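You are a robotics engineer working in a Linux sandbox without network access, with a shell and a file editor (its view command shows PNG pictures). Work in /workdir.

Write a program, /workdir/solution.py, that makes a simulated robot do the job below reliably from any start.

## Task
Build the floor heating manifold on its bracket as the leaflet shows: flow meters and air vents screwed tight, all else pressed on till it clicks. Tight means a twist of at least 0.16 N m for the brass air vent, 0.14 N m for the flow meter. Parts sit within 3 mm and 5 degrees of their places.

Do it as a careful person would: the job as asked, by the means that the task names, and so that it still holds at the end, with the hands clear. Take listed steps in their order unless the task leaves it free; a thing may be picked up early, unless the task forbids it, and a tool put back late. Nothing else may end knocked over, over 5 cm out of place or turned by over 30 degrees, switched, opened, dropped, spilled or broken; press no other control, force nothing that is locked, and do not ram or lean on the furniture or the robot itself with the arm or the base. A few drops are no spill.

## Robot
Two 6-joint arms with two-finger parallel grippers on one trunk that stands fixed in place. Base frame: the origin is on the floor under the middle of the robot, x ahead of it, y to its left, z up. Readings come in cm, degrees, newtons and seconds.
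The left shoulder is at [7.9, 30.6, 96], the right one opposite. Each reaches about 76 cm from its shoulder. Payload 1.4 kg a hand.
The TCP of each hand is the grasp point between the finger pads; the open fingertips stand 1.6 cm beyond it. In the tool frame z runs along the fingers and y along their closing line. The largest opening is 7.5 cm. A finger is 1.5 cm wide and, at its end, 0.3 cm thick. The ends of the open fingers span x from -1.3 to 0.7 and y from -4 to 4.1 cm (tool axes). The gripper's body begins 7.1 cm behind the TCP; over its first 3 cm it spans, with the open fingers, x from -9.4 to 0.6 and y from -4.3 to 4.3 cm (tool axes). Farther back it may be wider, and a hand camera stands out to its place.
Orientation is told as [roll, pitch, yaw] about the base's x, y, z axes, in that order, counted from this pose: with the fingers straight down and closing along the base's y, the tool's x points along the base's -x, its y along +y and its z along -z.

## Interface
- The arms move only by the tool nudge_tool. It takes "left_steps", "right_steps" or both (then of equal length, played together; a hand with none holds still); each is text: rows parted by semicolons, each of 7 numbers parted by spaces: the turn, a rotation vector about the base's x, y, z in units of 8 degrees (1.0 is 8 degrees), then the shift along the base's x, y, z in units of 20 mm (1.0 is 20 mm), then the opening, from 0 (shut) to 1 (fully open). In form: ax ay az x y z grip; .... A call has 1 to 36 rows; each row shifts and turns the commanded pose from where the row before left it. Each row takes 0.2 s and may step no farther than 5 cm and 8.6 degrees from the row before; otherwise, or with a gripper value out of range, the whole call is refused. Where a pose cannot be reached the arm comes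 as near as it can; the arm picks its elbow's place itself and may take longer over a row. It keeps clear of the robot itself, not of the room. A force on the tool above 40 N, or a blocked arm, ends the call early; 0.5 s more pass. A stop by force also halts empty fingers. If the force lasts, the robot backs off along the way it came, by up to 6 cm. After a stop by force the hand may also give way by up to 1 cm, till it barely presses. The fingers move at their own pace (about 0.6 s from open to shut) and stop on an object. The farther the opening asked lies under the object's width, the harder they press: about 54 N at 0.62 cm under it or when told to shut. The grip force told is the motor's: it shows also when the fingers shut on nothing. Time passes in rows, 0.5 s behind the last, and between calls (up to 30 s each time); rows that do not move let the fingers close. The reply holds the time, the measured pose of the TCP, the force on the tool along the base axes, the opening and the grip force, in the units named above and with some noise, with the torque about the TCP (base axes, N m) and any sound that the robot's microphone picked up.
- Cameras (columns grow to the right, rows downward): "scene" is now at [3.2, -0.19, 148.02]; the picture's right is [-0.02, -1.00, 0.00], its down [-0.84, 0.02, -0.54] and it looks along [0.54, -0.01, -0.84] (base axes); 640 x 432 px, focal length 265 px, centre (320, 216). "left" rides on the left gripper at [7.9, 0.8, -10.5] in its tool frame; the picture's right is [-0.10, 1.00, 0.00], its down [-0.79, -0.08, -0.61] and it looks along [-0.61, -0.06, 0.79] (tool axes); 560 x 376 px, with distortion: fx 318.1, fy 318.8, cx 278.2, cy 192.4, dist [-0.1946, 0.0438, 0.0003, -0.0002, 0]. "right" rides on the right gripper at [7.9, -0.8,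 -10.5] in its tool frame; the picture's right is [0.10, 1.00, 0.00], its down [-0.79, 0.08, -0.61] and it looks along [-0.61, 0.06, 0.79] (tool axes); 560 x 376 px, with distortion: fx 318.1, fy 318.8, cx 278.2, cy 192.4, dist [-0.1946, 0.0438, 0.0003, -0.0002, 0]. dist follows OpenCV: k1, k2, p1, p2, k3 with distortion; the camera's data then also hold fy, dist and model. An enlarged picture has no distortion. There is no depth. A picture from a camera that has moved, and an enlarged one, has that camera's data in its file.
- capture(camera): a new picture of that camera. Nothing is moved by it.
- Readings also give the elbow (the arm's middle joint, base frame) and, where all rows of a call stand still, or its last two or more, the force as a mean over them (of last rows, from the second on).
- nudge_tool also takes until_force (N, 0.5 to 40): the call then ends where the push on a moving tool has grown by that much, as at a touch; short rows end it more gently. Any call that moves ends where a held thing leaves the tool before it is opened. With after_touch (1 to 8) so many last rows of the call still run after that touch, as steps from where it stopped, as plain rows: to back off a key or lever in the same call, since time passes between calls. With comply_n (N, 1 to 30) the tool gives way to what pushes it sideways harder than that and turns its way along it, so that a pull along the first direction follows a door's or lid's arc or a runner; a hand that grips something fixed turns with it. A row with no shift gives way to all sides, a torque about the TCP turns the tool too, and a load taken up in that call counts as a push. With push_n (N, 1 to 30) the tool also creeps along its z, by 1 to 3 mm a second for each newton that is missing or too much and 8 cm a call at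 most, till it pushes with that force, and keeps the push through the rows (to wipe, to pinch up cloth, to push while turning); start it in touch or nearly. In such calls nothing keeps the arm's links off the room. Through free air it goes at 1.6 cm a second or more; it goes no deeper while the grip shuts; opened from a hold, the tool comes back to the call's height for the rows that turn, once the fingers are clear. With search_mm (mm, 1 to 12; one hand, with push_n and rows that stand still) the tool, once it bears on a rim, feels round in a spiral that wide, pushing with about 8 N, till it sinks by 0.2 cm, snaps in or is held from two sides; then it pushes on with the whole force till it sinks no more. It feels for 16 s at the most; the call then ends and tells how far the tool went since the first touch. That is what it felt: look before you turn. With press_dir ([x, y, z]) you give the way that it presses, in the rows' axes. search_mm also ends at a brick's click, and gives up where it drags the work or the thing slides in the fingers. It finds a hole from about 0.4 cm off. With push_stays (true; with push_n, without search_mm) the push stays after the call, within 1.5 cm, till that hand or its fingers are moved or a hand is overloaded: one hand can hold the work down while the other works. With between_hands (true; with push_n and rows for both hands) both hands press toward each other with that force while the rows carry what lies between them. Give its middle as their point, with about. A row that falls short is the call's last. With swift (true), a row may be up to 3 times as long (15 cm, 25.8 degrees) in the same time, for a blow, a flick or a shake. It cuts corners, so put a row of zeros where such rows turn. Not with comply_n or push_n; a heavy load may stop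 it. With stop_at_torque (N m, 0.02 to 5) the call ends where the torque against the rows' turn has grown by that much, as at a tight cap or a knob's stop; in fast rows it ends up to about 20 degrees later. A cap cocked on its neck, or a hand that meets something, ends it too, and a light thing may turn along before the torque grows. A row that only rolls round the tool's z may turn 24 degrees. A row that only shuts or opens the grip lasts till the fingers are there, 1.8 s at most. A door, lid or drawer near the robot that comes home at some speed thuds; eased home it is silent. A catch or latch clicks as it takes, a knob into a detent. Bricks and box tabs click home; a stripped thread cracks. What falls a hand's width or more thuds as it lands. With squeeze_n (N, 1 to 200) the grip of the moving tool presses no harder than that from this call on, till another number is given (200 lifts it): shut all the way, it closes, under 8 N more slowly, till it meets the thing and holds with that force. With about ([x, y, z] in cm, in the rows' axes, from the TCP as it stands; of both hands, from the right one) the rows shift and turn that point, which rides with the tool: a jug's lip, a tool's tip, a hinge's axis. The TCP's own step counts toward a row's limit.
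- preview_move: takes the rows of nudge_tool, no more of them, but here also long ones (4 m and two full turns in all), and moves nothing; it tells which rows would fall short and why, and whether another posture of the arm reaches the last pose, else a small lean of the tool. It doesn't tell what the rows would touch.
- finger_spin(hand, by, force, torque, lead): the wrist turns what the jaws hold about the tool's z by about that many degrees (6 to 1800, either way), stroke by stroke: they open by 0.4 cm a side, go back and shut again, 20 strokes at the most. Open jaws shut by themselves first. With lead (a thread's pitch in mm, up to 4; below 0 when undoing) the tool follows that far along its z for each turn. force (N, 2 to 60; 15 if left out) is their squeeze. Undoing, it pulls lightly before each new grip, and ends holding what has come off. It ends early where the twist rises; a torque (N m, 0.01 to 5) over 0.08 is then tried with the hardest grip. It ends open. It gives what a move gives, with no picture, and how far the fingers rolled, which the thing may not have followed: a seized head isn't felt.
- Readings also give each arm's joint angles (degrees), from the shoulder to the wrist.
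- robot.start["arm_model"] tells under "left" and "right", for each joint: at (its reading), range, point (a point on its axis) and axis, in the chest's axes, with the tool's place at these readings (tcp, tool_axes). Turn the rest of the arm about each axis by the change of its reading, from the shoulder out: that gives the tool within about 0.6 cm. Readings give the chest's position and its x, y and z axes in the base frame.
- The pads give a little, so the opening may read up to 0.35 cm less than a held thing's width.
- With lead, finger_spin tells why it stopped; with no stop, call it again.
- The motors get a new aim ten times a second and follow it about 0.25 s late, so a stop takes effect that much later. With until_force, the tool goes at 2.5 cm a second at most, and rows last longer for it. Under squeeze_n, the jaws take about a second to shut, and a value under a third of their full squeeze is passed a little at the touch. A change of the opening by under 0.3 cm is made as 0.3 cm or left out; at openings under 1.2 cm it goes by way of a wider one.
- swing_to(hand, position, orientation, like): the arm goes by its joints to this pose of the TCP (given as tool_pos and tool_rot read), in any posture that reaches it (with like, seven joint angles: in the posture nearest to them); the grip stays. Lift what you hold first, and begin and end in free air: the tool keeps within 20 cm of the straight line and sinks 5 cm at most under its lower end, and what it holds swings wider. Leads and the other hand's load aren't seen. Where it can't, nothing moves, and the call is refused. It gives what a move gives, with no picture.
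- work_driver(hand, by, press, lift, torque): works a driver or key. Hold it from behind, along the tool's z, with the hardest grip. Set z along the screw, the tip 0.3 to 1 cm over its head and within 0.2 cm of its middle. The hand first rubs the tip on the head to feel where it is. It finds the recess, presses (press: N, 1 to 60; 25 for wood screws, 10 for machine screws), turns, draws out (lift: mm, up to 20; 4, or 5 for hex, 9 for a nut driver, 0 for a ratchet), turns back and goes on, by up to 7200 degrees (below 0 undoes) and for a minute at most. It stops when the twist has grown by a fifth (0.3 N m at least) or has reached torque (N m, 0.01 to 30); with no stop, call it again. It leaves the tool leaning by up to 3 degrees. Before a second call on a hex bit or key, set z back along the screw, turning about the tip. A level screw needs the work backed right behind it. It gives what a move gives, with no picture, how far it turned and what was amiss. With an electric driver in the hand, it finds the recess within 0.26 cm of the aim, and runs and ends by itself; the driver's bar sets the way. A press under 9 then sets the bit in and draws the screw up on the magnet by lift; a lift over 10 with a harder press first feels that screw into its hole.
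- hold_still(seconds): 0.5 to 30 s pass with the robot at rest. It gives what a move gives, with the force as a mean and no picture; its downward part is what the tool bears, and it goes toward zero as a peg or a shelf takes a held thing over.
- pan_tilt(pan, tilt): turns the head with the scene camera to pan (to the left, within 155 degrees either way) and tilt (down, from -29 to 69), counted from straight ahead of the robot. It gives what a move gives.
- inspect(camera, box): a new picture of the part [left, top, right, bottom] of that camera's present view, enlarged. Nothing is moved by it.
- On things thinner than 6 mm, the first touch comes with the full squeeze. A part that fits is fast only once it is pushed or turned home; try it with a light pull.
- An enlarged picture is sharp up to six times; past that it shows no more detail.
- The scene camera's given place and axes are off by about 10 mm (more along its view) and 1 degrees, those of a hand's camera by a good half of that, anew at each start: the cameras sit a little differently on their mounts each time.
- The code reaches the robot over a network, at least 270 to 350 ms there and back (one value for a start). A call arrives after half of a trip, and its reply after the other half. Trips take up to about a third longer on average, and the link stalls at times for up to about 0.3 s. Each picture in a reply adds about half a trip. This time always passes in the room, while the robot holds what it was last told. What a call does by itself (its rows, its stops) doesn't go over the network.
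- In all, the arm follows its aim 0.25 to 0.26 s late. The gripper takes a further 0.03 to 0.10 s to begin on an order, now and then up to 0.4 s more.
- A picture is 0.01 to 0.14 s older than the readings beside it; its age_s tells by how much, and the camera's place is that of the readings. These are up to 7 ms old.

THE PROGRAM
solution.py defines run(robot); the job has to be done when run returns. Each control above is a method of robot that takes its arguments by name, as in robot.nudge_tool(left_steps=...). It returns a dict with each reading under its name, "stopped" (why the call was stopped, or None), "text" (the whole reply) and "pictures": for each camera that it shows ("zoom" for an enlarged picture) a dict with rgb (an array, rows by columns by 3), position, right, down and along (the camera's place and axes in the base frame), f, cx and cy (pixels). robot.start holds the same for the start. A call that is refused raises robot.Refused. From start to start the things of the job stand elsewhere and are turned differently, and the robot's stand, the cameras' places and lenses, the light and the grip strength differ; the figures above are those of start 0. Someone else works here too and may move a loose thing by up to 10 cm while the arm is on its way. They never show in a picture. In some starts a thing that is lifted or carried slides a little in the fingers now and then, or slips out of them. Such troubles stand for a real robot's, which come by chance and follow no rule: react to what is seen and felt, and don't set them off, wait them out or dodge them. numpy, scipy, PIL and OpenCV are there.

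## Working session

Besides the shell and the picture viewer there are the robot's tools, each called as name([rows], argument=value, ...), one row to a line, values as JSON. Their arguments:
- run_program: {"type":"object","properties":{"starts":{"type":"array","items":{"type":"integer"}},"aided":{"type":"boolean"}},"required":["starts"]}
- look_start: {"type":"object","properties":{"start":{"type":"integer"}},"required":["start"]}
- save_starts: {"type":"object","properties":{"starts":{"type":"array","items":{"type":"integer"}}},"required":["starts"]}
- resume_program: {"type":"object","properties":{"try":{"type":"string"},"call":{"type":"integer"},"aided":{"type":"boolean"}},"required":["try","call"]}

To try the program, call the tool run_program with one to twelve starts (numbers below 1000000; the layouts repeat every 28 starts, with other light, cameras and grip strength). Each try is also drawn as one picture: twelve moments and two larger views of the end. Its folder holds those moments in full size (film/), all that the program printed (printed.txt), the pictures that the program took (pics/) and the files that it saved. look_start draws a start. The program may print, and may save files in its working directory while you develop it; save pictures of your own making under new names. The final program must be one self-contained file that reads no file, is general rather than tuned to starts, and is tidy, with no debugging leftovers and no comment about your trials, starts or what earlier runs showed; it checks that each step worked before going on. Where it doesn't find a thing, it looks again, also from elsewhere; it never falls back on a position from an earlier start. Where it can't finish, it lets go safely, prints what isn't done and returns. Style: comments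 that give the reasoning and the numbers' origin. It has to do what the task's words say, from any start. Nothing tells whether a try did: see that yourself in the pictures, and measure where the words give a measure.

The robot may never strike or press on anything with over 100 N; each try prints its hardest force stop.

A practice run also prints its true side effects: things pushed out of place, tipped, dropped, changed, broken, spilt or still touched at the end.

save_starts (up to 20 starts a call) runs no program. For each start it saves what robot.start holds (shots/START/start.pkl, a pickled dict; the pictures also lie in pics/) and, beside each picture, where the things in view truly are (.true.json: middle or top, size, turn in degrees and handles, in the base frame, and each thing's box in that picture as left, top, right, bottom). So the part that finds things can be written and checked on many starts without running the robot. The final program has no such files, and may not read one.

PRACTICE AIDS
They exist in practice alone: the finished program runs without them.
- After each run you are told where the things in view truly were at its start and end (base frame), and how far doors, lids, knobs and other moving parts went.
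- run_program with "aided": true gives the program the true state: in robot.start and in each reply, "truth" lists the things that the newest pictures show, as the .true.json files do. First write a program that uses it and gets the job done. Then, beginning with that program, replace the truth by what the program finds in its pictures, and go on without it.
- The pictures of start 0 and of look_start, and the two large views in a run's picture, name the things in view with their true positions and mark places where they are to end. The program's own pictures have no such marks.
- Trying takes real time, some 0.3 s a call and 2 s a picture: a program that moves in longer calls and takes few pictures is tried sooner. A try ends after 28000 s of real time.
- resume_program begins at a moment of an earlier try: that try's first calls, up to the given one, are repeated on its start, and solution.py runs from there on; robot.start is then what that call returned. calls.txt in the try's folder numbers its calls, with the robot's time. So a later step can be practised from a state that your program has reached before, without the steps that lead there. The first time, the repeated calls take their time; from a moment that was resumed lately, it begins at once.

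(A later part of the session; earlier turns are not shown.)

```bash
cd /workdir; cat src/30_chain.py src/40_arm.py src/45_plan.py
```

```text
# ---------------------------------------------------------------- an arm's joints

def turn_about(axis, a, b):
    """The angle that turns a onto b about the axis."""
    return np.degrees(np.arctan2(axis @ np.cross(a, b), a @ b - (axis @ a) * (axis @ b)))


class Chain:
    """The six joints of one arm as robot.start's arm_model tells them: swivel, three pitches, wrist yaw, roll."""

    def __init__(self, model, chest):
        moving = self.moving = [i for i, axis in enumerate(model['axis']) if norm(axis) > 0.5]
        self.rest = np.array(model['at'])[moving]
        self.limits = np.array(model['range'])[moving]
        self.points = np.array(model['point'])[moving] + chest
        self.axes = unit(np.array(model['axis'])[moving])
        axes = Rotation.from_matrix(np.array(model['tool_axes']).T).as_matrix()
        self.tool = pose(np.array(model['tcp']) + chest, axes)
        # The axes of the last two joints meet in the wrist's centre.
        self.wrist = self.points[5] + self.axes[5] * (self.axes[5] @ (self.points[4] - self.points[5]))

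    def frames(self, q):
        """The tool's pose, and a point on each joint's axis with that axis."""
        R, shift, points, axes = np.eye(3), np.zeros(3), [], []
        for point, axis, angle in zip(self.points, self.axes, q - self.rest):
            points.append(R @ point + shift)
            axes.append(R @ axis)
            R = R @ rot(axis * angle)
            shift = points[-1] - R @ point
        return pose(shift, R) @ self.tool, np.array(points), np.array(axes)

    def forward(self, q):
        return self.frames(q)[0]

    def levers(self, q, point):
        """For each joint, how a point that rides on the tool moves (cm) and turns as the joint turns a radian."""
        _, points, axes = self.frames(q)
        return np.hstack([np.cross(axes, point - points), axes])

    def inverse(self, T):
        """The joint angles for a pose of the tool, with the elbow up, or straight if the pose is too far off."""
        (base, shoulder, elbow, hinge), (swivel, pitch, yaw, roll) = self.points[:4], self.axes[[0, 1, 4, 5]]
        motion = T @ inv(self.tool)
        q0 = turn_about(swivel, self.wrist - base, carry(motion, self.wrist) - base)
        motion = nudged(motion, np.r_[0, 0, 0, -q0 * swivel], base)
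        new_roll = motion[:3, :3] @ roll
        new_yaw = unit(np.cross(pitch, new_roll)) * np.sign(yaw @ np.cross(pitch, roll))
        total = turn_about(pitch, yaw, new_yaw)
        R = rot(total * pitch)
        q4 = turn_about(new_yaw, R @ roll, new_roll)
        q5 = turn_about(new_roll, new_yaw, motion[:3, :3] @ yaw)
        span = carry(motion, self.wrist) + R @ (hinge - self.wrist) - shoulder
        upper, fore = elbow - shoulder, hinge - elbow
        cosine = (span @ span - upper @ upper - fore @ fore) / (2 * norm(upper) * norm(fore))
        q2 = np.degrees(np.arccos(np.clip(cosine, -1, 1))) - turn_about(pitch, upper, fore)
        q1 = turn_about(pitch, upper + rot(q2 * pitch) @ fore, span)
        q = self.rest + [q0, q1, q2, total - q1 - q2, q4, q5]
        middle = self.limits.mean(1)
        return middle + wrap(q - middle)


# ---------------------------------------------------------------- moving an arm, and knowing where it truly is

OPENING = 7.5                                   # the gripper's largest opening
STRAIGHT = 14                                   # the elbow's reading when the arm is stretched out
DRAG = np.array([0.08, 0.35, 0.15, 0.6, 0.55, 0.55])    # degrees that friction keeps each joint behind its aim
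SAG = np.array([1, 2, 4, 4.5, 3, 4.5])          # the most that a joint lags in free air, beyond that
STIFFNESS = np.array([230, 330, 310, 11.8, 10, 10])     # N m per radian with which each joint seeks its aim
DROOP = np.array([0, -0.012, 0, -0.04, 0, 0])   # degrees that the hand's weight bends a joint, per cm of lever
FLEX = np.array([0, 2, 2, 50, 50, 0]) * 1e-4    # the same for a load, per N cm
# What may differ between the read and the true pose, as standard deviations: the joints' zeros, their droop,
# the arm's stand, the hand on its wrist, and a rest that holds only near the posture where it was seen.
ERRORS = np.r_[0.7, 0.7, 0.7, 2.0, 2.0, 2.0, 0, 0.01, 0.01, 0.02, 0.02, 0,
               1.2, 1.2, 0.3, 0.4, 0.4, 1.0, 0.05, 0.05, 0.05, 0.2, 0.2, 0.2, 0.07, 0.07, 0.05, 0.15, 0.15, 0.15]


class Trouble(Exception):
    """A step did not go as meant; the text says what was seen."""


class Arm:
    """One arm with its hand and camera. Poses given to and by it are true ones, as far as its pictures have told."""

    def __init__(self, robot, side):
        self.robot, self.side, self.reply = robot, side, robot.start
        self.chain = Chain(robot.start['arm_model'][side], np.array(robot.start['chest position']))
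        self.aim = self.goal = self.joints()
        self.limits = self.chain.limits + [1, -1]
        self.limits[2, 0] = STRAIGHT + 1
        self.bias, self.way = np.zeros(6), np.zeros(6)
        self.opening, self.squeeze = min(self.width(), OPENING), 200
        self.first_view = View(robot.start['pictures'][side])
        self.told_mount = inv(self.chain.forward(self.aim)) @ self.first_view.read
        self.mount = camera_mount(side)
        self.held, self.hold = None, None      # the thing in the fingers, and its pose in the tool's frame
        self.heard = ''                         # the sounds during its moves, since this was last cleared
        self.load = 0.0                         # the weight that hangs on the fingers (N)
        self.snags = []                         # the poses at which something has stopped it
        self.errors, self.cov, self.seen_at = np.zeros(len(ERRORS)), np.diag(ERRORS ** 2), self.aim

    # ---- readings

    def joints(self):
        """The joint angles, which are read to 0.1 degree, refined by the TCP, which is read to 0.1 mm."""
        q = np.array(self.reply[self.side + '_joint angles'])[self.chain.moving]
        at = self.chain.forward(q)[:3, 3]
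        return q + np.degrees(np.linalg.pinv(self.chain.levers(q, at)[:, :3].T)
                              @ (self.reply[self.side + '_tool_pos'] - at))

    def width(self):
        return self.reply[self.side + '_gripper_width']

    def force(self):
        return np.array(self.reply.get(self.side + '_mean force', self.reply[self.side + '_force']))

    def twist(self, point):
        """The torque on the tool (N m) about the upright through this point."""
        lever = (self.here()[:3, 3] - point) / 100
        return self.reply[self.side + '_torque'][2] + np.cross(lever, self.force())[2]

    def listen(self, reply):
        self.heard += ' '.join(line for line in reply['text'].split('\n') if line.startswith('heard'))
        return reply

    def clicked(self):
        return 'snap' in self.heard or 'click' in self.heard

    def here(self):
        return self.pose_at(self.joints())

    # ---- the true pose: a Kalman filter over ERRORS, fed by pictures of things that stand fixed

    def fading(self, q):
        """How much of each error carries over from the last picture's posture to q."""
        return np.r_[np.ones(len(ERRORS) - 6), np.full(6, np.exp(-norm(q - self.seen_at) / 60))]

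    def pose_at(self, q, errors=None):
        zeros, droop, stand, wrist, rest = (self.errors * self.fading(q) if errors is None else errors).reshape(5, 6)
        T, points, axes = self.chain.frames(q)
        levers = np.cross(axes, carry(T, [-3, 0, -13]) - points)[:, 2]      # of the hand's centre of mass
        bend = (DROOP + droop) * levers - self.load * FLEX * np.cross(axes, T[:3, 3] - points)[:, 2]
        T = nudged(self.chain.forward(q + zeros + bend), stand, (55, 0, 80))
        return nudged(T @ nudged(np.eye(4), wrist), rest)

    def joints_for(self, T, rounds=3):
        """The joint readings at which the tool truly is at T, or as near to it as the arm stretches."""
        q = self.chain.inverse(T)
        for _ in range(rounds):
            q = self.chain.inverse(T @ inv(self.pose_at(q)) @ self.chain.forward(q))
        return q

    def outlook(self, q):
        """The errors carried over to q, their covariance, and how the pose depends on them."""
        fading = self.fading(q)
        errors = self.errors * fading
        cov = self.cov * np.outer(fading, fading) + np.diag(ERRORS ** 2 * (1 - fading ** 2))
        T = self.pose_at(q, errors)
        slopes = np.array([gap(self.pose_at(q, errors + step), T) for step in 1e-3 * np.eye(len(errors))]).T / 1e-3
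        return errors, cov, slopes

    def doubt(self, q):
        """The standard deviations of the true pose at q."""
        _, cov, slopes = self.outlook(q)
        return np.sqrt(np.diag(slopes @ cov @ slopes.T))

    def learn(self, q, T, noise):
        """Takes in that the tool was seen at T, with this covariance, when the joints read q."""
        errors, cov, slopes = self.outlook(q)
        gain = cov @ slopes.T @ np.linalg.inv(slopes @ cov @ slopes.T + noise)
        self.errors = errors + gain @ gap(T, self.pose_at(q, errors))
        self.cov, self.seen_at = cov - gain @ slopes @ cov, q

    def look(self, thing=None):
        """A picture of the hand's camera, enlarged round a thing if one is given, and the joint readings at it."""
        if thing:
            seen = carry(inv(self.here() @ self.mount) @ thing.pose, thing.shape.middle())
            box = self.first_view.box_round(seen, 1.5 * (thing.shape.size() + 2))
            picture = self.listen(self.robot.inspect(camera=self.side, box=box))['pictures']['zoom']
        else:
            picture = self.listen(self.robot.capture(camera=self.side))['pictures'][self.side]
        view = View(picture)
        return view, self.chain.inverse(view.read @ inv(self.told_mount))

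    # ---- moving

    def send(self, aims, rest=0, **options):
        """Commands these joint angles, a row each, and then so many rows of rest."""
        rows, T = [], self.chain.forward(self.aim)
        for aim in aims:
            step = gap(self.chain.forward(aim), T)
            parts = int(max(norm(step[:3]) / 4.9, norm(step[3:]) / 8.5)) + 1       # a row's limits
            rows += [np.r_[step[3:] / 8, step[:3] / 2] / parts] * parts
            self.aim, T = aim, self.chain.forward(aim)
        rows = [' '.join('%.5f' % v for v in (*row, self.opening / OPENING)) for row in rows + [np.zeros(6)] * rest]
        for i in range(0, len(rows), 36):
            try:
                self.reply = self.listen(self.robot.nudge_tool(**{self.side + '_steps': ';'.join(rows[i:i + 36])},
                                                               squeeze_n=self.squeeze, **options))
                stopped = self.reply['stopped'] or (aims and 'out of reach' in self.reply['text'] and 'fell short of a row')
            except self.robot.Refused as refusal:
                stopped = 'refused: %s' % refusal
            if stopped:
                # After a stop the command is where the tool is.
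                self.aim = self.goal = self.joints()
                self.bias, self.way = np.zeros(6), np.zeros(6)
                self.snags += [self.here()] if 'force' in stopped or 'blocked' in stopped else []
                raise Trouble('%s arm %s' % (self.side, stopped))
        if self.held and self.width() < 1:      # the thinnest grip is 1.6 cm wide
            raise Trouble('the %s has left the fingers' % self.held.name)

    def follow(self, path, push=(0, 0, 0), rest=2, **options):
        """Leads the joints along path, aiming ahead by their drag, and by what makes the tool push (N) at the end."""
        aims = []
        for q in path:
            self.way = np.clip(self.way + (q - self.goal) / 0.04, -1, 1)
            self.goal = q
            aims.append(np.clip(q + self.bias + DRAG * self.way + self.strain(q, self.load * UP + push), *self.limits.T))
        self.send(aims, rest, **options)

    def strain(self, q, force):
        """How far beyond q the joints must aim for the fingertips to exert this force (N)."""
        levers = self.chain.levers(q, carry(self.chain.forward(q), [0, 0, 1]))[:, :3] / 100
        return np.degrees(levers @ force / STIFFNESS)

    def paced(self, path_at, pace):
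        """Rows along a path given from 0 to 1, with at most pace cm or twice that in degrees, easing in and out."""
        marks = [self.chain.forward(path_at(s)) for s in np.linspace(0, 1, 5)]
        length = sum(max(norm(step[:3]), norm(step[3:]) / 2) for step in map(gap, marks[1:], marks))
        count = int(1.4 * length / pace) + 1
        share = np.arange(1, count + 1) / count
        return [path_at(s) for s in share - 0.4 * np.sin(2 * np.pi * share) / (2 * np.pi)]

    def within_reach(self, T):
        """The joint angles for T. At the end of its reach the hand may nod about its fingertips by a few degrees."""
        for nod in sorted(np.arange(-6, 6.1, 0.5), key=abs):
            q = self.joints_for(T @ nudged(np.eye(4), np.r_[0, 0, 0, 0, nod, 0], [0, 0, 1]))
            if q[2] > STRAIGHT + 4 and np.all(q > self.limits[:, 0]) and np.all(q < self.limits[:, 1]):
                return q
        raise Trouble('%s arm cannot reach %s' % (self.side, T[:3, 3].round(1)))

    def straight(self, goal, pace=2.0, start=None):
        """Joint angles for rows along the straight line to the goal."""
        start = self.pose_at(self.goal) if start is None else start
        step = gap(goal, start)
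        return self.paced(lambda s: self.within_reach(nudged(start, s * step)), pace)

    def toward(self, goal, pace=2.0):
        """The same, but only as far as the arm reaches."""
        start = self.pose_at(self.goal)
        for share in (1, 0.75, 0.5, 0.25):
            with suppress(Trouble):
                return self.straight(nudged(start, share * gap(goal, start)), pace)
        return []

    def swing(self, start, end, pace):
        """Joint angles for rows that turn the wrist's joints evenly, while the others keep the TCP on a straight line."""
        ends = [self.chain.forward(q)[:3, 3] for q in (start, end)]

        def at(share):
            q = start + share * (end - start)
            for _ in range(3):
                tcp = self.chain.forward(q)[:3, 3]
                q[:3] += np.degrees(np.linalg.solve(self.chain.levers(q, tcp)[:3, :3].T, ends[0] + share * (ends[1] - ends[0]) - tcp))
                q[2] = max(q[2], min(start[2], end[2], STRAIGHT + 15))
            return q

        return self.paced(at, pace)

    def move(self, path, rest=2):
        """Follows a path through free air. About half of what the joints then lack is sag, and is aimed off."""
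        self.follow(path, rest=rest)
        if rest:
            q = self.joints()
            self.bias, self.goal = np.clip(self.bias + 0.45 * (self.goal - q), -SAG, SAG), q

    def hand(self, opening, squeeze=200):
        self.opening, self.squeeze = opening, squeeze
        self.send([], rest=1)


# ---------------------------------------------------------------- choosing how to hold the hand, and ways through the room

TOE = np.array([0.5, 0.0, 1.6])                 # the fingertips' lowest corner when the hand is tilted
PAD = np.array([0.0, 0.0, 1.0])                 # the middle of the pads' ends
ENDWISE = [rot([0, -90, 0]) @ rot([0, 0, way]) for way in (-90, 90)]    # frames with their y along a part's axis

# A way to hold a part: a point of the tool goes so high over its foot and so far past its axis. Then the part's
# width there, and the squeeze in N (200 is the gripper's full force, which push fits need).
Grip = namedtuple('Grip', 'height past width squeeze point frame', defaults=[200, TOE, np.eye(4)])
GRIPS = {
    'blue bar': [Grip(BODY + 0.7, 0.2, 2.66)],  # by the middle boss, above its hexagon: the body is out of reach
    'red bar': [Grip(BODY + 0.15, 0.2, 2.56)],
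    'flow meter': [Grip(1.15, 0.3, 2.54, 28), Grip(3.0, 0.5, 1.6, 20), Grip(4.3, 0.5, 1.6, 20)],
    'air vent': [Grip(2.1, 0.5, 3.24, 27), Grip(3.2, 0.4, 3.24, 27)],
    'collar': [Grip(0.3, 0.3, 3.3)],
    'valve head': [Grip(1.8, 0.6, 4.0), Grip(3.0, 0.5, 4.0)],
    'blue thermometer': [Grip(2.25, 0.15, 4.0)],
    'red thermometer': [Grip(2.25, 0.15, 4.0)],
}


def pinches(*stations, length=None):
    """Gentle grips from any side at these (height, width), and from end to end if the part's length is given."""
    grips = [Grip(height, 0, width, 20, PAD) for height, width in stations]
    return grips + [Grip(0, 0, length, 20, PAD, pose([0, 0, length / 2], R)) for R in ENDWISE if length]


# A bar on its side can be shifted by its body, between the middle port and the next one toward the heavy nut.
BY_BODY = [Grip(0, 0, BODY, 200, np.array([0, 0, 1.3]), pose([0, 2.75, BODY / 2], R)) for R in ENDWISE]
# For a part that has fallen over: the grips to pick it up by, and the leans at which it can be laid down again.
# It rests at 0 or 90 degrees, or on two of its rims; from 100 it drops to 90 without toppling.
FALLEN = {
    'blue bar': (GRIPS['blue bar'] + BY_BODY, (0, -90, 90)),
    'red bar': (GRIPS['red bar'] + BY_BODY, (0, -90, 90)),
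    'flow meter': (pinches((1.7, 2.54), (4.2, 1.6), length=6.4), (98,)),
    'air vent': (pinches((2.7, 3.24), (3.9, 3.24), length=5.8), (90, 100)),
    'collar': (pinches((0.7, 3.3), (1.1, 3.3), length=1.8), (0, 90, 100)),
    'valve head': (pinches((2.2, 4.0), (3.6, 4.0), length=5.4), (0, 90, 100)),
    'blue thermometer': (pinches((2.2, 4.0), (2.8, 4.0)), (48, 90, 100)),
    'red thermometer': (pinches((2.2, 4.0), (2.8, 4.0)), (48, 90, 100)),
}
SPARE = 1.4                                     # the fingers open this much wider than the part
TILTS, AZIMUTHS = np.arange(20, 91, 5), np.arange(-120, 121, 7.5)


class Thing:
    """Something on the table."""

    def __init__(self, name, T, level=False, shape=None):
        self.name, self.pose, self.shape = name, T, shape or SHAPES[name]
        self.level = level                      # it stands upright at a height that is known
        self.aloft = False                      # it has been lifted, and not yet set down or into a hole
        self.caught = False                     # its thread has caught, or it has clicked
        self.fixed = False                      # it is known to stay where it is

    def middle(self):
        return self.shape.middle(self.pose)

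    def stands_in(self, seat):
        return norm((self.pose - seat)[:2, 3]) < 1 and -1 < (self.pose - seat)[2, 3] < 6 and lean_of(self.pose) < 25


def chain_of(*corners, step=0.8):
    """Points along the lines from each corner to the next."""
    corners = np.array(corners, float)
    return np.vstack([np.linspace(a, b, int(norm(b - a) / step) + 2) for a, b in zip(corners, corners[1:])])


def hand_points(arm, width):
    """Points on the hand in the tool's frame: those of the fingers' ends, and those of all the rest."""
    finger = np.vstack([chain_of((0.58, 0, -7), (0.58, 0, 1.6), (-0.6, 0, 1.6), (-2.05, 0, 0), (-4.1, 0.2, -2.3), step=0.5),
                        chain_of((0.58, 0.22, 1.6), (0.58, 0.7, -1.2), (0.6, 2.25, -5), (0.6, 2.25, -7), step=0.5),
                        chain_of((-4.1, 0.4, -2.3), (-7, 0.6, -4), (-9.4, 0.6, -4.6), (-9.4, 2.2, -7))]) + [0, width / 2, 0]
    fingers = np.vstack([finger, finger * [1, -1, 1]])
    ends = (fingers[:, 0] > -3) & (fingers[:, 2] > -4)
    # The camera is a cube of 2.2 cm on a stalk; it is kept clear both where it is said to be and where it seems to be.
    cube = list(product((-1.2, 0, 1.2), (-1.2, 0, 1.2), (-2.3, -1.1, 0.1)))
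    body = [chain_of((x, -4.5, z), (x, 4.5, z), step=1.5) for x in (0.7, -9.4) for z in (-7, -10)]
    body += [chain_of((0, 0, -11), (8, 0, -11))] + [carry(mount, cube) for mount in (arm.mount, camera_mount(arm.side))]
    return fingers[ends], np.vstack([fingers[~ends], *body])


def room(points, things, far=3.0):
    """How far these points stay from the things, if that is less than far."""
    least = far
    for thing in things:
        local, (low, high) = carry(inv(thing.pose), points), thing.shape.bounds()
        near = np.all((local > low - least) & (local < high + least), axis=1) if least > 0 else []
        if np.any(near):
            least = min(least, thing.shape.distance(local[near]).min())
    return least


def wrist_room(arm, T, things):
    """The same for the motors of the gripper and the wrist and for the forearm's end, taken as balls of 4 cm radius."""
    P, points, _ = arm.chain.frames(arm.joints_for(T, 1))
    elbow, hinge, motor = carry(T @ inv(P), points[2:5])
    wrist = carry(T @ inv(arm.chain.tool), arm.chain.wrist)
    middles = [wrist + 4.5 * T[:3, 2], wrist, wrist + 1.5 * (motor - wrist), hinge, hinge + 8 * unit(elbow - hinge)]
    return room(np.array(middles), things, 7) - 4


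def grip_pose(foot, grip, azimuth, tilt):
    """The tool's pose on a part with this foot; the azimuth counts from the part's x."""
    R, way = attitude(azimuth, tilt), [np.copysign(1, tilt), 1, 1]     # tilted backward, the heel takes the toe's part
    return foot @ grip.frame @ pose(rot([0, 0, azimuth]) @ (np.array([grip.past, 0, grip.height]) * way) - R @ (grip.point * way), R)


def opening_for(width):
    return min(width + SPARE, OPENING)


def ease(arm, T):
    """The least angle by which the joints stay within their useful ranges at this pose."""
    q = arm.joints_for(T, 1)
    limits = arm.chain.limits.copy()
    limits[2, 0] = STRAIGHT + 11
    limits[4] = 10, 170                         # beyond these, the wrist's pitch and roll axes nearly line up
    return float(np.minimum(q - limits[:, 0], limits[:, 1] - q).min())


def comforts(arm, foot, grip, rise, things, tilts=TILTS, azimuths=AZIMUTHS, looking=True):
    """For each tilt and azimuth, how well the hand can hold a part with this foot, and up to rise above it:
    1 with all the margins wished for, and 0 if not at all."""
    fingers, body = hand_points(arm, opening_for(grip.width))
    sight = chain_of(arm.mount[:3, 3], TOE, step=1.5)[:-2]
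    things = [thing for thing in things if room(foot[None, :3, 3], [thing], 28) < 28]
    # The toe is meant to come close to what the part stands on, or to the body of a bar.
    lowered = [Thing(thing.name, thing.pose @ pose(-0.4 * UP) if thing.pose is foot else lifted(thing.pose, -0.4))
               for thing in things]
    table = np.zeros((len(tilts), len(azimuths)))
    for i, j in np.ndindex(table.shape):
        T = grip_pose(foot, grip, azimuths[j], tilts[i])
        least = (carry(T, body)[:, 2].min() - TABLE - 0.3) / 1.5
        if least > 0:
            least = min(least, ease(arm, lifted(T, rise)) / 20)
        if least > 0:
            least = min(least, ease(arm, T) / 20, (room(carry(T, body), things) - 0.3) / 1.5)
        if least > 0:
            least = min(least, (room(carry(T, fingers), lowered) - 0.2) / 0.4)
        if least > 0:
            least = min(least, (wrist_room(arm, T, things) - 0.3) / 1.5)
        if least > 0 and looking:
            least = min(least, max(0.15, 0.3 + room(carry(T, sight), things)))
        snagged = least > 0 and any(norm(gap(T, snag) / [4, 4, 4, 12, 12, 12]) < 1 for snag in arm.snags)
        table[i, j] = np.clip(least, 0, 1) * (0.3 if snagged else 1)
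    return table
```

```bash
cd /workdir; cat src/50_cell.py src/55_survey.py
```

```text
# ---------------------------------------------------------------- the robot at its table

TABLE_TOP, TRUNK = Thing('table', flat([55, 0, TABLE])), Thing('trunk', pose())
PARKED = {'left': pose([28, 44, 100], attitude(30, 10)), 'right': pose([25, -48, 100], attitude(-40, 10))}


class Cell:
    """The arms and the known things: what the hands' cameras tell of them, and moves that keep clear."""

    def __init__(self, robot):
        self.robot, self.things = robot, []
        self.arms = {side: Arm(robot, side) for side in ('left', 'right')}

    def note(self, *words):
        pass

    def named(self, name, fixed=False):
        return [thing for thing in self.things if thing.name == name and thing.fixed == fixed]

    def obstacles(self, *but):
        return [TABLE_TOP, TRUNK] + [thing for thing in self.things if thing not in but]

    # ---- the hands' cameras

    def covers(self, arm, T, but, width=None):
        """All that may hide a thing from the camera of a hand at T."""
        to_camera = inv(T @ arm.mount)
        covers = [(finger_shape(width or arm.width()), inv(arm.mount), 0.1)]
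        if arm.held and arm.held is not but:
            covers.append((arm.held.shape, inv(arm.mount) @ arm.hold, 0.1))
        return covers + [(thing.shape, to_camera @ thing.pose, 0.0 if thing.fixed or thing.shape.slab else 0.1)
                         for thing in self.things if thing not in (but, arm.held)]

    def see_hand(self, arm, view, q, give=0.0):
        """The hand's true pose by the fixed things in its picture, and its covariance; None if they don't show.
        give is how far (cm) contact may have bent the arm."""
        T, sigma = arm.pose_at(q), np.hypot(1.5 * arm.doubt(q), give * np.array([1, 1, 1, 3, 3, 3]))
        sights = [Sight(view, thing.shape, lambda x, P=thing.pose: inv(nudged(T, x) @ arm.mount) @ P,
                        lambda x, thing=thing: self.covers(arm, nudged(T, x), thing))
                  for thing in self.things if thing.fixed and thing is not arm.held]
        fit = Fit(sights, sigma)
        self.note('  hand', fit.support, fit.count, fit.x)
        return (nudged(T, fit.x), fit.cov) if fit.support > 0.38 and fit.count > 60 else None

    def locate_hand(self, arm, view, q):
        """Learns the pose of a hand in free air."""
        seen = self.see_hand(arm, view, q)
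        if seen:
            arm.learn(q, seen[0], 4 * seen[1] + np.diag([0.02, 0.02, 0.02, 0.05, 0.05, 0.05]) ** 2)

    def fit_thing(self, arm, view, q, thing, P, play):
        """Fits a loose thing, up to play off pose P, together with the hand. Gives the fit and the thing's pose."""
        T, middle, free = arm.pose_at(q), thing.shape.middle(P), 0.01 if thing.level else min(play, 0.5)
        fit = Fit([Sight(view, thing.shape, lambda x: inv(nudged(T, x[:6]) @ arm.mount) @ nudged(P, x[6:], middle),
                         self.covers(arm, T, thing))],
                  np.r_[1.5 * arm.doubt(q), play, play, free, 10 * free, 10 * free, 3 * play if thing.shape.large() else 10 * free])
        return fit, nudged(P, fit.x[6:], middle)

    def locate_thing(self, arm, view, q, thing, play):
        """Learns where a loose thing is. It should be within play of its noted place, but may have been moved, and
        then some of its edges still fit there: so it is always sought farther off too. If its height is known, that
        tells the hand's."""
        if not thing.level:
            self.locate_hand(arm, view, q)
        if room(thing.pose[None, :3, 3], [other for other in self.things if other.fixed]) < -0.1:
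            play /= 4                           # it stands in a hole
        fit, fitted = self.fit_thing(arm, view, q, thing, thing.pose, play)
        for wider in (3 * play, 7 * play):
            rival = self.fit_thing(arm, view, q, thing, self.fit_thing(arm, view, q, thing, thing.pose, wider)[1], play)
            if rival[0].support > fit.support + 0.03:
                fit, fitted = rival
        self.note('  thing', thing.name, fit.support, fit.count, gap(fitted, thing.pose))
        if fit.support < 0.45 or fit.count < 20:
            raise Trouble('the %s is not where it was' % thing.name)
        T = nudged(arm.pose_at(q), fit.x[:6])
        if thing.level:
            arm.learn(q, T, 4 * fit.cov[:6, :6] + np.diag([0.05, 0.05, 0.03, 0.2, 0.2, 0.2]) ** 2)
        seen = arm.pose_at(q) @ inv(T) @ fitted
        thing.pose = pose(seen[:3, 3], fitted[:3, :3]) if thing.level else seen

    def check_hold(self, arm, view, q):
        """The fingers hide a part's flanks, which tell its distance and its lean. So its pose in them is measured anew
        only where that fits plainly better, and the more so if it seems to have pivoted."""
        hold = arm.hold
        sights = [Sight(view, arm.held.shape, lambda x: inv(arm.mount) @ nudged(hold, x, TOE),
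                        self.covers(arm, arm.pose_at(q), arm.held))]
        stays = Fit(sights, [0.02, 0.02, 0.02, 0.2, 0.2, 0.2], search=False)
        fits = [(0.06, Fit(sights, [0.2, 0.05, 0.2, 1, 0.3, 1])), (0.15, Fit(sights, [0.2, 0.05, 0.2, 1, 3, 1]))]
        if max(fit.support for _, fit in fits) < 0.55:
            fits.append((0.2, Fit(sights, [0.5, 0.05, 0.5, 2, 10, 2])))
        handicap, slid = max(fits, key=lambda pair: pair[1].support - pair[0])
        moved = slid.support > max(stays.support + handicap, 0.45)
        self.note('  held', stays.support, slid.support, 'SLID' if moved else '', slid.x)
        arm.hold = nudged(hold, slid.x if moved else stays.x * [0, 1, 0, 1, 0, 1], TOE)

    def calibrate_mount(self, arm):
        """The fingers show where the camera truly sits on the hand."""
        fit = Fit([Sight(arm.first_view, finger_shape(arm.width()), lambda x: nudged(inv(arm.mount), x))], [0.5] * 3 + [0.6] * 3)
        arm.mount = inv(nudged(inv(arm.mount), fit.x))
        self.note('mount', fit.support, fit.x)

    def calibrate(self, arm, bracket):
        """Three looks at the bracket in differing postures tell most of the arm's errors."""
        side = 1 if arm.side == 'left' else -1
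        for x, y, z, azimuth, tilt in ((-8, 10, 17, 30, 35), (-3, 9, 16, 65, 52), (2, 2, 17, 5, 55)):
            self.travel(arm, bracket @ pose([x, side * y, z], attitude(-side * azimuth, tilt)))
            self.locate_hand(arm, *arm.look())

    # ---- moves that keep clear

    def clearance(self, arm, T, but=None, width=None):
        """How far the hand at T and what it holds stay from everything else."""
        points = list(hand_points(arm, width or (arm.width() if arm.held else arm.opening)))
        if arm.held:
            points.append(carry(arm.hold, arm.held.shape.hull()))
        things = self.obstacles(arm.held, but)
        return min(room(carry(T, np.vstack(points)), things), wrist_room(arm, T, things))

    def standoff(self, arm, T, but=None):
        """A pose some 5 cm from T with a clear way to it: back along the fingers, or as much steeper as is needed."""
        def free(share):
            way = share * UP - (1 - share) * T[:3, 2]
            poses = [pose(length * unit(way)) @ T for length in (2.5, 4, 5.5)]
            return min(ease(arm, poses[-1]) / 2, 1.2, *(self.clearance(arm, P, but) for P in poses)), poses[-1]

        return max(map(free, (0, 0.25, 0.5, 0.75)), key=lambda option: option[0])[1]

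    def raised(self, arm, T, height):
        """T at this height at least, drawn back toward the shoulder as far as reach demands."""
        back = unit(np.r_[arm.chain.points[0, :2] - T[:2, 3], 0])
        for pull in range(12):
            higher = pose(pull * back + max(height - T[2, 3], 0) * UP) @ T
            if ease(arm, higher) > 3:
                return higher
        return T

    def route(self, arm, goal):
        """Joint angles for rows to the goal that rise on the way as far as is needed to pass 2 cm clear of everything."""
        start, end = arm.pose_at(arm.goal), arm.within_reach(goal)
        margin = min(2.0, self.clearance(arm, start) - 0.1, self.clearance(arm, goal) - 0.1)
        for height in min(start[2, 3], goal[2, 3]) + np.array([0, 1.5, 3, 4.5, 6, 8, 10, 13, 16, 20]):
            stops = [arm.goal] + [arm.within_reach(self.raised(arm, T, height)) for T in (start, goal) if T[2, 3] < height] + [end]
            legs = list(zip(stops, stops[1:]))
            if all(self.clearance(arm, arm.pose_at(q)) > margin for a, b in legs for q in arm.swing(a, b, 1.5)):
                break
        return [q for a, b in legs for q in arm.swing(a, b, 2.5 if arm.held else 4.0)]

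    def travel(self, arm, goal, rest=3):
        arm.move(self.route(arm, goal), rest)

    def park(self, arm):
        if norm(gap(arm.pose_at(arm.goal), PARKED[arm.side])[:3]) > 5:
            self.travel(arm, PARKED[arm.side], rest=0)

    def make_way_for(self, arm):
        for other in self.arms.values():
            if other is not arm:
                self.park(other)


# ---------------------------------------------------------------- finding what is on the table

# For each kind of thing, their number, and how high its origin stands above the table as delivered: on the bars'
# rest, or sunk in the drilled block. The plainest to see come first.
KIT = {'blue bar': (1, RIBS), 'red bar': (1, RIBS), 'block': (1, 0), 'blue thermometer': (1, 0.2), 'red thermometer': (1, 0.2),
       'valve head': (3, 0), 'air vent': (2, 1.4), 'collar': (3, 0), 'flow meter': (3, 1.4)}
SURE, LIKELY, FAINT = 0.5, 0.38, 0.2            # merits: things in plain view have 0.5 to 0.9, chance fits up to 0.45
ZONES = ((52, 24, TABLE), (52, -5, TABLE), (52, -34, TABLE))    # the middles of three pictures that cover the table


class Surveyor(Cell):
    """Finds things with the head's camera, and makes sure of the doubtful ones with a hand's."""

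    def head_shot(self, point, width):
        """An enlarged picture round a point, about so many cm wide there."""
        box = self.scene.box_round(carry(inv(self.head), point), width)
        return Shot(View(self.robot.inspect(camera='scene', box=box)['pictures']['zoom']), self.head, self.cast)

    def find_bracket(self):
        """The bracket on the level table is the datum: the head camera's pose is corrected to agree with it."""
        shape = SHAPES['bracket']
        rests = [centred(shape, rot([0, 0, yaw]), (TABLE + shape.heart()[2]) * UP) for yaw in range(-40, 41, 4)]
        for pan, y in ((-5, 0), (-5, 25), (-5, -25), (15, 30), (-25, -30)):
            self.robot.pan_tilt(pan=pan, tilt=55)
            self.scene = View(self.robot.capture(camera='scene')['pictures']['scene'])
            self.head, self.cast = self.scene.read, self.scene.rgb.reshape(-1, 3).mean(0)      # a room is grey on the whole
            shot = self.head_shot([55, y, TABLE], 62)
            found = shot.best(shape, shot.sweep(shape, rests), 3, [0.6, 0.6, 0.6, 0.5, 0.5, 3])
            self.note('bracket', [f[0] for f in found])
            if found and found[0][0] > LIKELY:
                break
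        else:
            raise Trouble('the bracket is not in sight')
        _, seen = self.head_shot(shape.middle(found[0][1]), 40).judge(shape, found[0][1], [1, 1, 1, 0.7, 0.7, 1])
        bracket = Thing('bracket', flat([*seen[:2, 3], TABLE], yaw_of(seen)))
        bracket.fixed = True
        self.head = bracket.pose @ inv(seen) @ self.head
        self.things, self.first_shots = [bracket], None
        return bracket.pose

    def occupant(self, name, seat, heights):
        """The part that stands in this seat at one of these heights, or None."""
        shape = SHAPES[name]
        shot = self.head_shot(shape.middle(seat), 44 if shape.large() else 22)
        shot.explain([thing for thing in self.things if thing.fixed], masked=False)
        merit, T = max((shot.judge(shape, lifted(seat, height), [0.15, 0.15, 0.3, 3, 3, 1]) for height in heights),
                       key=lambda found: found[0])
        self.note('occupant', name, merit, gap(T, seat))
        return Thing(name, T) if merit > LIKELY else None

    def missing(self, name):
        return KIT[name][0] - sum(thing.name == name for thing in self.things)

    def candidates(self, shots, name, rests, sigma):
        """Where things of this kind may be that are not known yet, as (merit, name, pose, shot), the best first."""
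        shape, count = SHAPES[name], 2 * self.missing(name) + 4
        found = [(merit, name, T, shot) for shot in shots
                 for merit, T in shot.explain(self.things).best(shape, shot.sweep(shape, rests), count, sigma)]
        return sorted(found, key=lambda candidate: -candidate[0])

    def vacant(self, thing):
        """Whether no known thing is where this one seems to be. Parts may stand in the slabs or seem to."""
        others = [other for other in self.things if thing.shape.slab or not other.shape.slab]
        points = carry(thing.pose, thing.shape.hull() / 2) if thing.shape.slab else thing.middle()[None]
        return room(points, others) > 0.3

    def find_upright(self, shots, name, level):
        """Adds the things of a kind that plainly stand as they were delivered."""
        shape = SHAPES[name]
        yaws = range(-45, 46, 3) if shape.slab else range(30, 151, 3) if shape.large() else [0]
        rests = [centred(shape, rot([0, 0, yaw]), (TABLE + KIT[name][1] + shape.heart()[2]) * UP) for yaw in yaws]
        for merit, _, T, _ in self.candidates(shots, name, rests, [0.3, 0.3, 0.05, 0.3, 0.3, 2]):
            thing = Thing(name, flat([*T[:2, 3], TABLE + KIT[name][1]], yaw_of(T)), level)
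            if merit > (SURE if shape.large() else LIKELY) and self.missing(name) and self.vacant(thing):
                self.things.append(thing)
                self.note('found', name, merit, T[:2, 3], yaw_of(T))

    def go_to_see(self, thing):
        """Takes a hand to where its camera sees the most of a thing. Gives that arm, or None if there is no such place."""
        views = []
        for arm, turn, tilt, distance in product(self.arms.values(), range(-50, 51, 25), (5, 20, 35), (10, 14, 19)):
            ahead = thing.middle() - arm.chain.points[0]
            R = attitude(np.degrees(np.arctan2(ahead[1], ahead[0])) + turn, tilt)
            T = pose(thing.middle() - distance * R @ arm.mount[:3, 2], R)
            if ease(arm, T) > 5 and self.clearance(arm, T, width=OPENING) > 2.5:
                covers = self.covers(arm, T, thing, OPENING)
                seen = Trace(arm.first_view, thing.shape, inv(T @ arm.mount) @ thing.pose, covers).votes.sum()
                views.append((seen * (1 - 0.002 * abs(turn)), arm, T))
        _, arm, T = max(views, key=lambda view: view[0], default=(0, None, None))
        if arm:
            self.make_way_for(arm)
            arm.opening = OPENING
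            self.travel(arm, T)
        return arm

    def hand_shot(self, thing):
        """A shot of a thing from close by, with the camera's colours matched to the head's on the bare table."""
        arm = self.go_to_see(thing)
        if arm is None:
            return None
        view, q = arm.look()
        self.locate_hand(arm, view, q)
        camera = arm.pose_at(q) @ arm.mount
        shot = Shot(view, camera, self.cast, [Thing('fingers', arm.pose_at(q), shape=finger_shape(arm.width()))])
        table = shot.explain(self.things).colour_at(self.bare)
        if table is not None:
            shot.colours = colour_maps(view, self.cast * table / self.green)
        return shot

    def examine(self, far, name, T):
        """One picture tells neither how far off a part is nor which way it points: a hand's adds that, or refutes it."""
        shape = SHAPES[name]
        near = self.hand_shot(Thing(name, T))
        if near is None:
            return
        heart, ticks = carry(T, shape.heart()), np.arange(-3, 4) * 0.3
        sideways = lattice(ticks, ticks)
        along = np.arange(-4, 4.1, 0.35)[:, None] * unit(heart - far.camera[:3, 3])
        along = (lattice(ticks[1:-1], ticks[1:-1])[:, None] + along).reshape(-1, 3)
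        guesses = []
        for R in attitudes(shape):
            for first, P in far.guesses(shape, [centred(shape, R, heart)], sideways):
                guesses += [(first * second, Q) for second, Q in near.guesses(shape, [P], along)]
        found = [(merit * far.judge(shape, P, [0.3, 0.3, 0, 1, 1, 1])[0], merit, P)
                 for merit, P in near.best(shape, guesses, 8, [0.3, 0.3, 0.6, 6, 6, 6], alike=6)]
        both, merit, T = max(found, key=lambda fit: fit[0], default=(0, 0, T))
        self.note('examined', name, both, merit, shape.middle(T), lean_of(T), [(round(f[0], 2), round(lean_of(f[2]))) for f in found])
        thing = Thing(name, T if shape.large() else spun(T))
        if merit > LIKELY - 0.05 and self.vacant(thing):
            # It must rest on something: what is left of a gap or an overlap is the cameras' error.
            over = room(carry(T, shape.hull()), [other for other in self.obstacles() if other.shape.slab])
            thing.pose = lifted(thing.pose, -over * (abs(over) < 0.6))
            self.things.append(thing)

    def search(self, shots):
        """Looks for the missing parts in these shots, however they lie, and examines the likeliest places."""
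        found, tried = [], []
        for name in filter(self.missing, KIT):
            shape = SHAPES[name]
            rests = [centred(shape, R, (TABLE + (5 if shape.large() else 2.5)) * UP) for R in attitudes(shape)]
            found += [] if shape.slab else self.candidates(shots, name, rests, [0.3, 0.3, 0.3, 6, 6, 6])
        for _, name, T, shot in sorted(found, key=lambda candidate: -candidate[0]):
            places = [place for kind, place in tried if kind == name]
            if self.missing(name) and len(places) < 3 + self.missing(name) and all(
                    norm(SHAPES[name].middle(T) - place) > 2.5 for place in places):
                merit, T = shot.explain(self.things).judge(SHAPES[name], T, [0.1, 0.1, 0, 1, 1, 1])
                self.note('candidate', name, merit, SHAPES[name].middle(T), lean_of(T))
                if merit > SURE and SHAPES[name].large():       # its length tells how far off it is
                    self.things.append(Thing(name, T))
                elif merit > FAINT:
                    tried.append((name, SHAPES[name].middle(T)))
                    self.examine(shot, name, T)

    def survey(self, wanted=None):
        """Drops the loose things that are no longer seen where they were, and finds all that are missing. If that
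        leaves no part of the wanted kind, the hands look over the table too."""
        for arm in self.arms.values():
            self.park(arm)
        shots, first = [self.head_shot(zone, 58) for zone in ZONES], self.first_shots is None
        for thing in [thing for thing in self.things if thing.name in KIT and not (thing.fixed or thing.caught)]:
            shot = max(shots, key=lambda shot: shot.margin(thing.middle()))
            shot.explain([other for other in self.things if other is not thing], masked=False)
            merit, T = shot.judge(thing.shape, thing.pose, [0.25, 0.25, 0, 1, 1, 1])
            if merit < (SURE if thing.shape.large() else LIKELY):
                self.things.remove(thing)
                self.note('gone', thing.name, merit, thing.pose[:2, 3])
            elif thing.level:
                thing.pose = flat([*T[:2, 3], thing.pose[2, 3]], yaw_of(T))
        for name in filter(self.missing, KIT):
            if first or SHAPES[name].large():
                self.find_upright(shots, name, level=first or SHAPES[name].slab)
        bars = self.named('blue bar') + self.named('red bar')
        if first and len(bars) == 2:            # their rest lies under them, for the most part hidden
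            self.things.append(Thing('rest', flat([*(bars[0].pose + bars[1].pose)[:2, 3] / 2, TABLE], yaw_of(bars[0].pose))))
        spots = lattice(*map(np.arange, *REACH)) + TABLE * UP
        bare = np.max([shot.explain(self.things).bare(spots) for shot in shots], axis=0) > 0.5
        self.bare, self.leeway = spots[bare], cKDTree(spots[~bare]).query(spots[bare])[0]
        self.green = shots[1].colour_at(self.bare)
        for shot, earlier in zip(shots, self.first_shots or ()):
            shot.discount(earlier)
        self.search(shots)
        self.first_shots = self.first_shots or [shot.explain(self.things) for shot in shots]
        for zone in ZONES:
            if wanted and not self.named(wanted):
                self.search(list(filter(None, [self.hand_shot(Thing(wanted, pose(zone) @ pose([5, 0, 3])))])))
```

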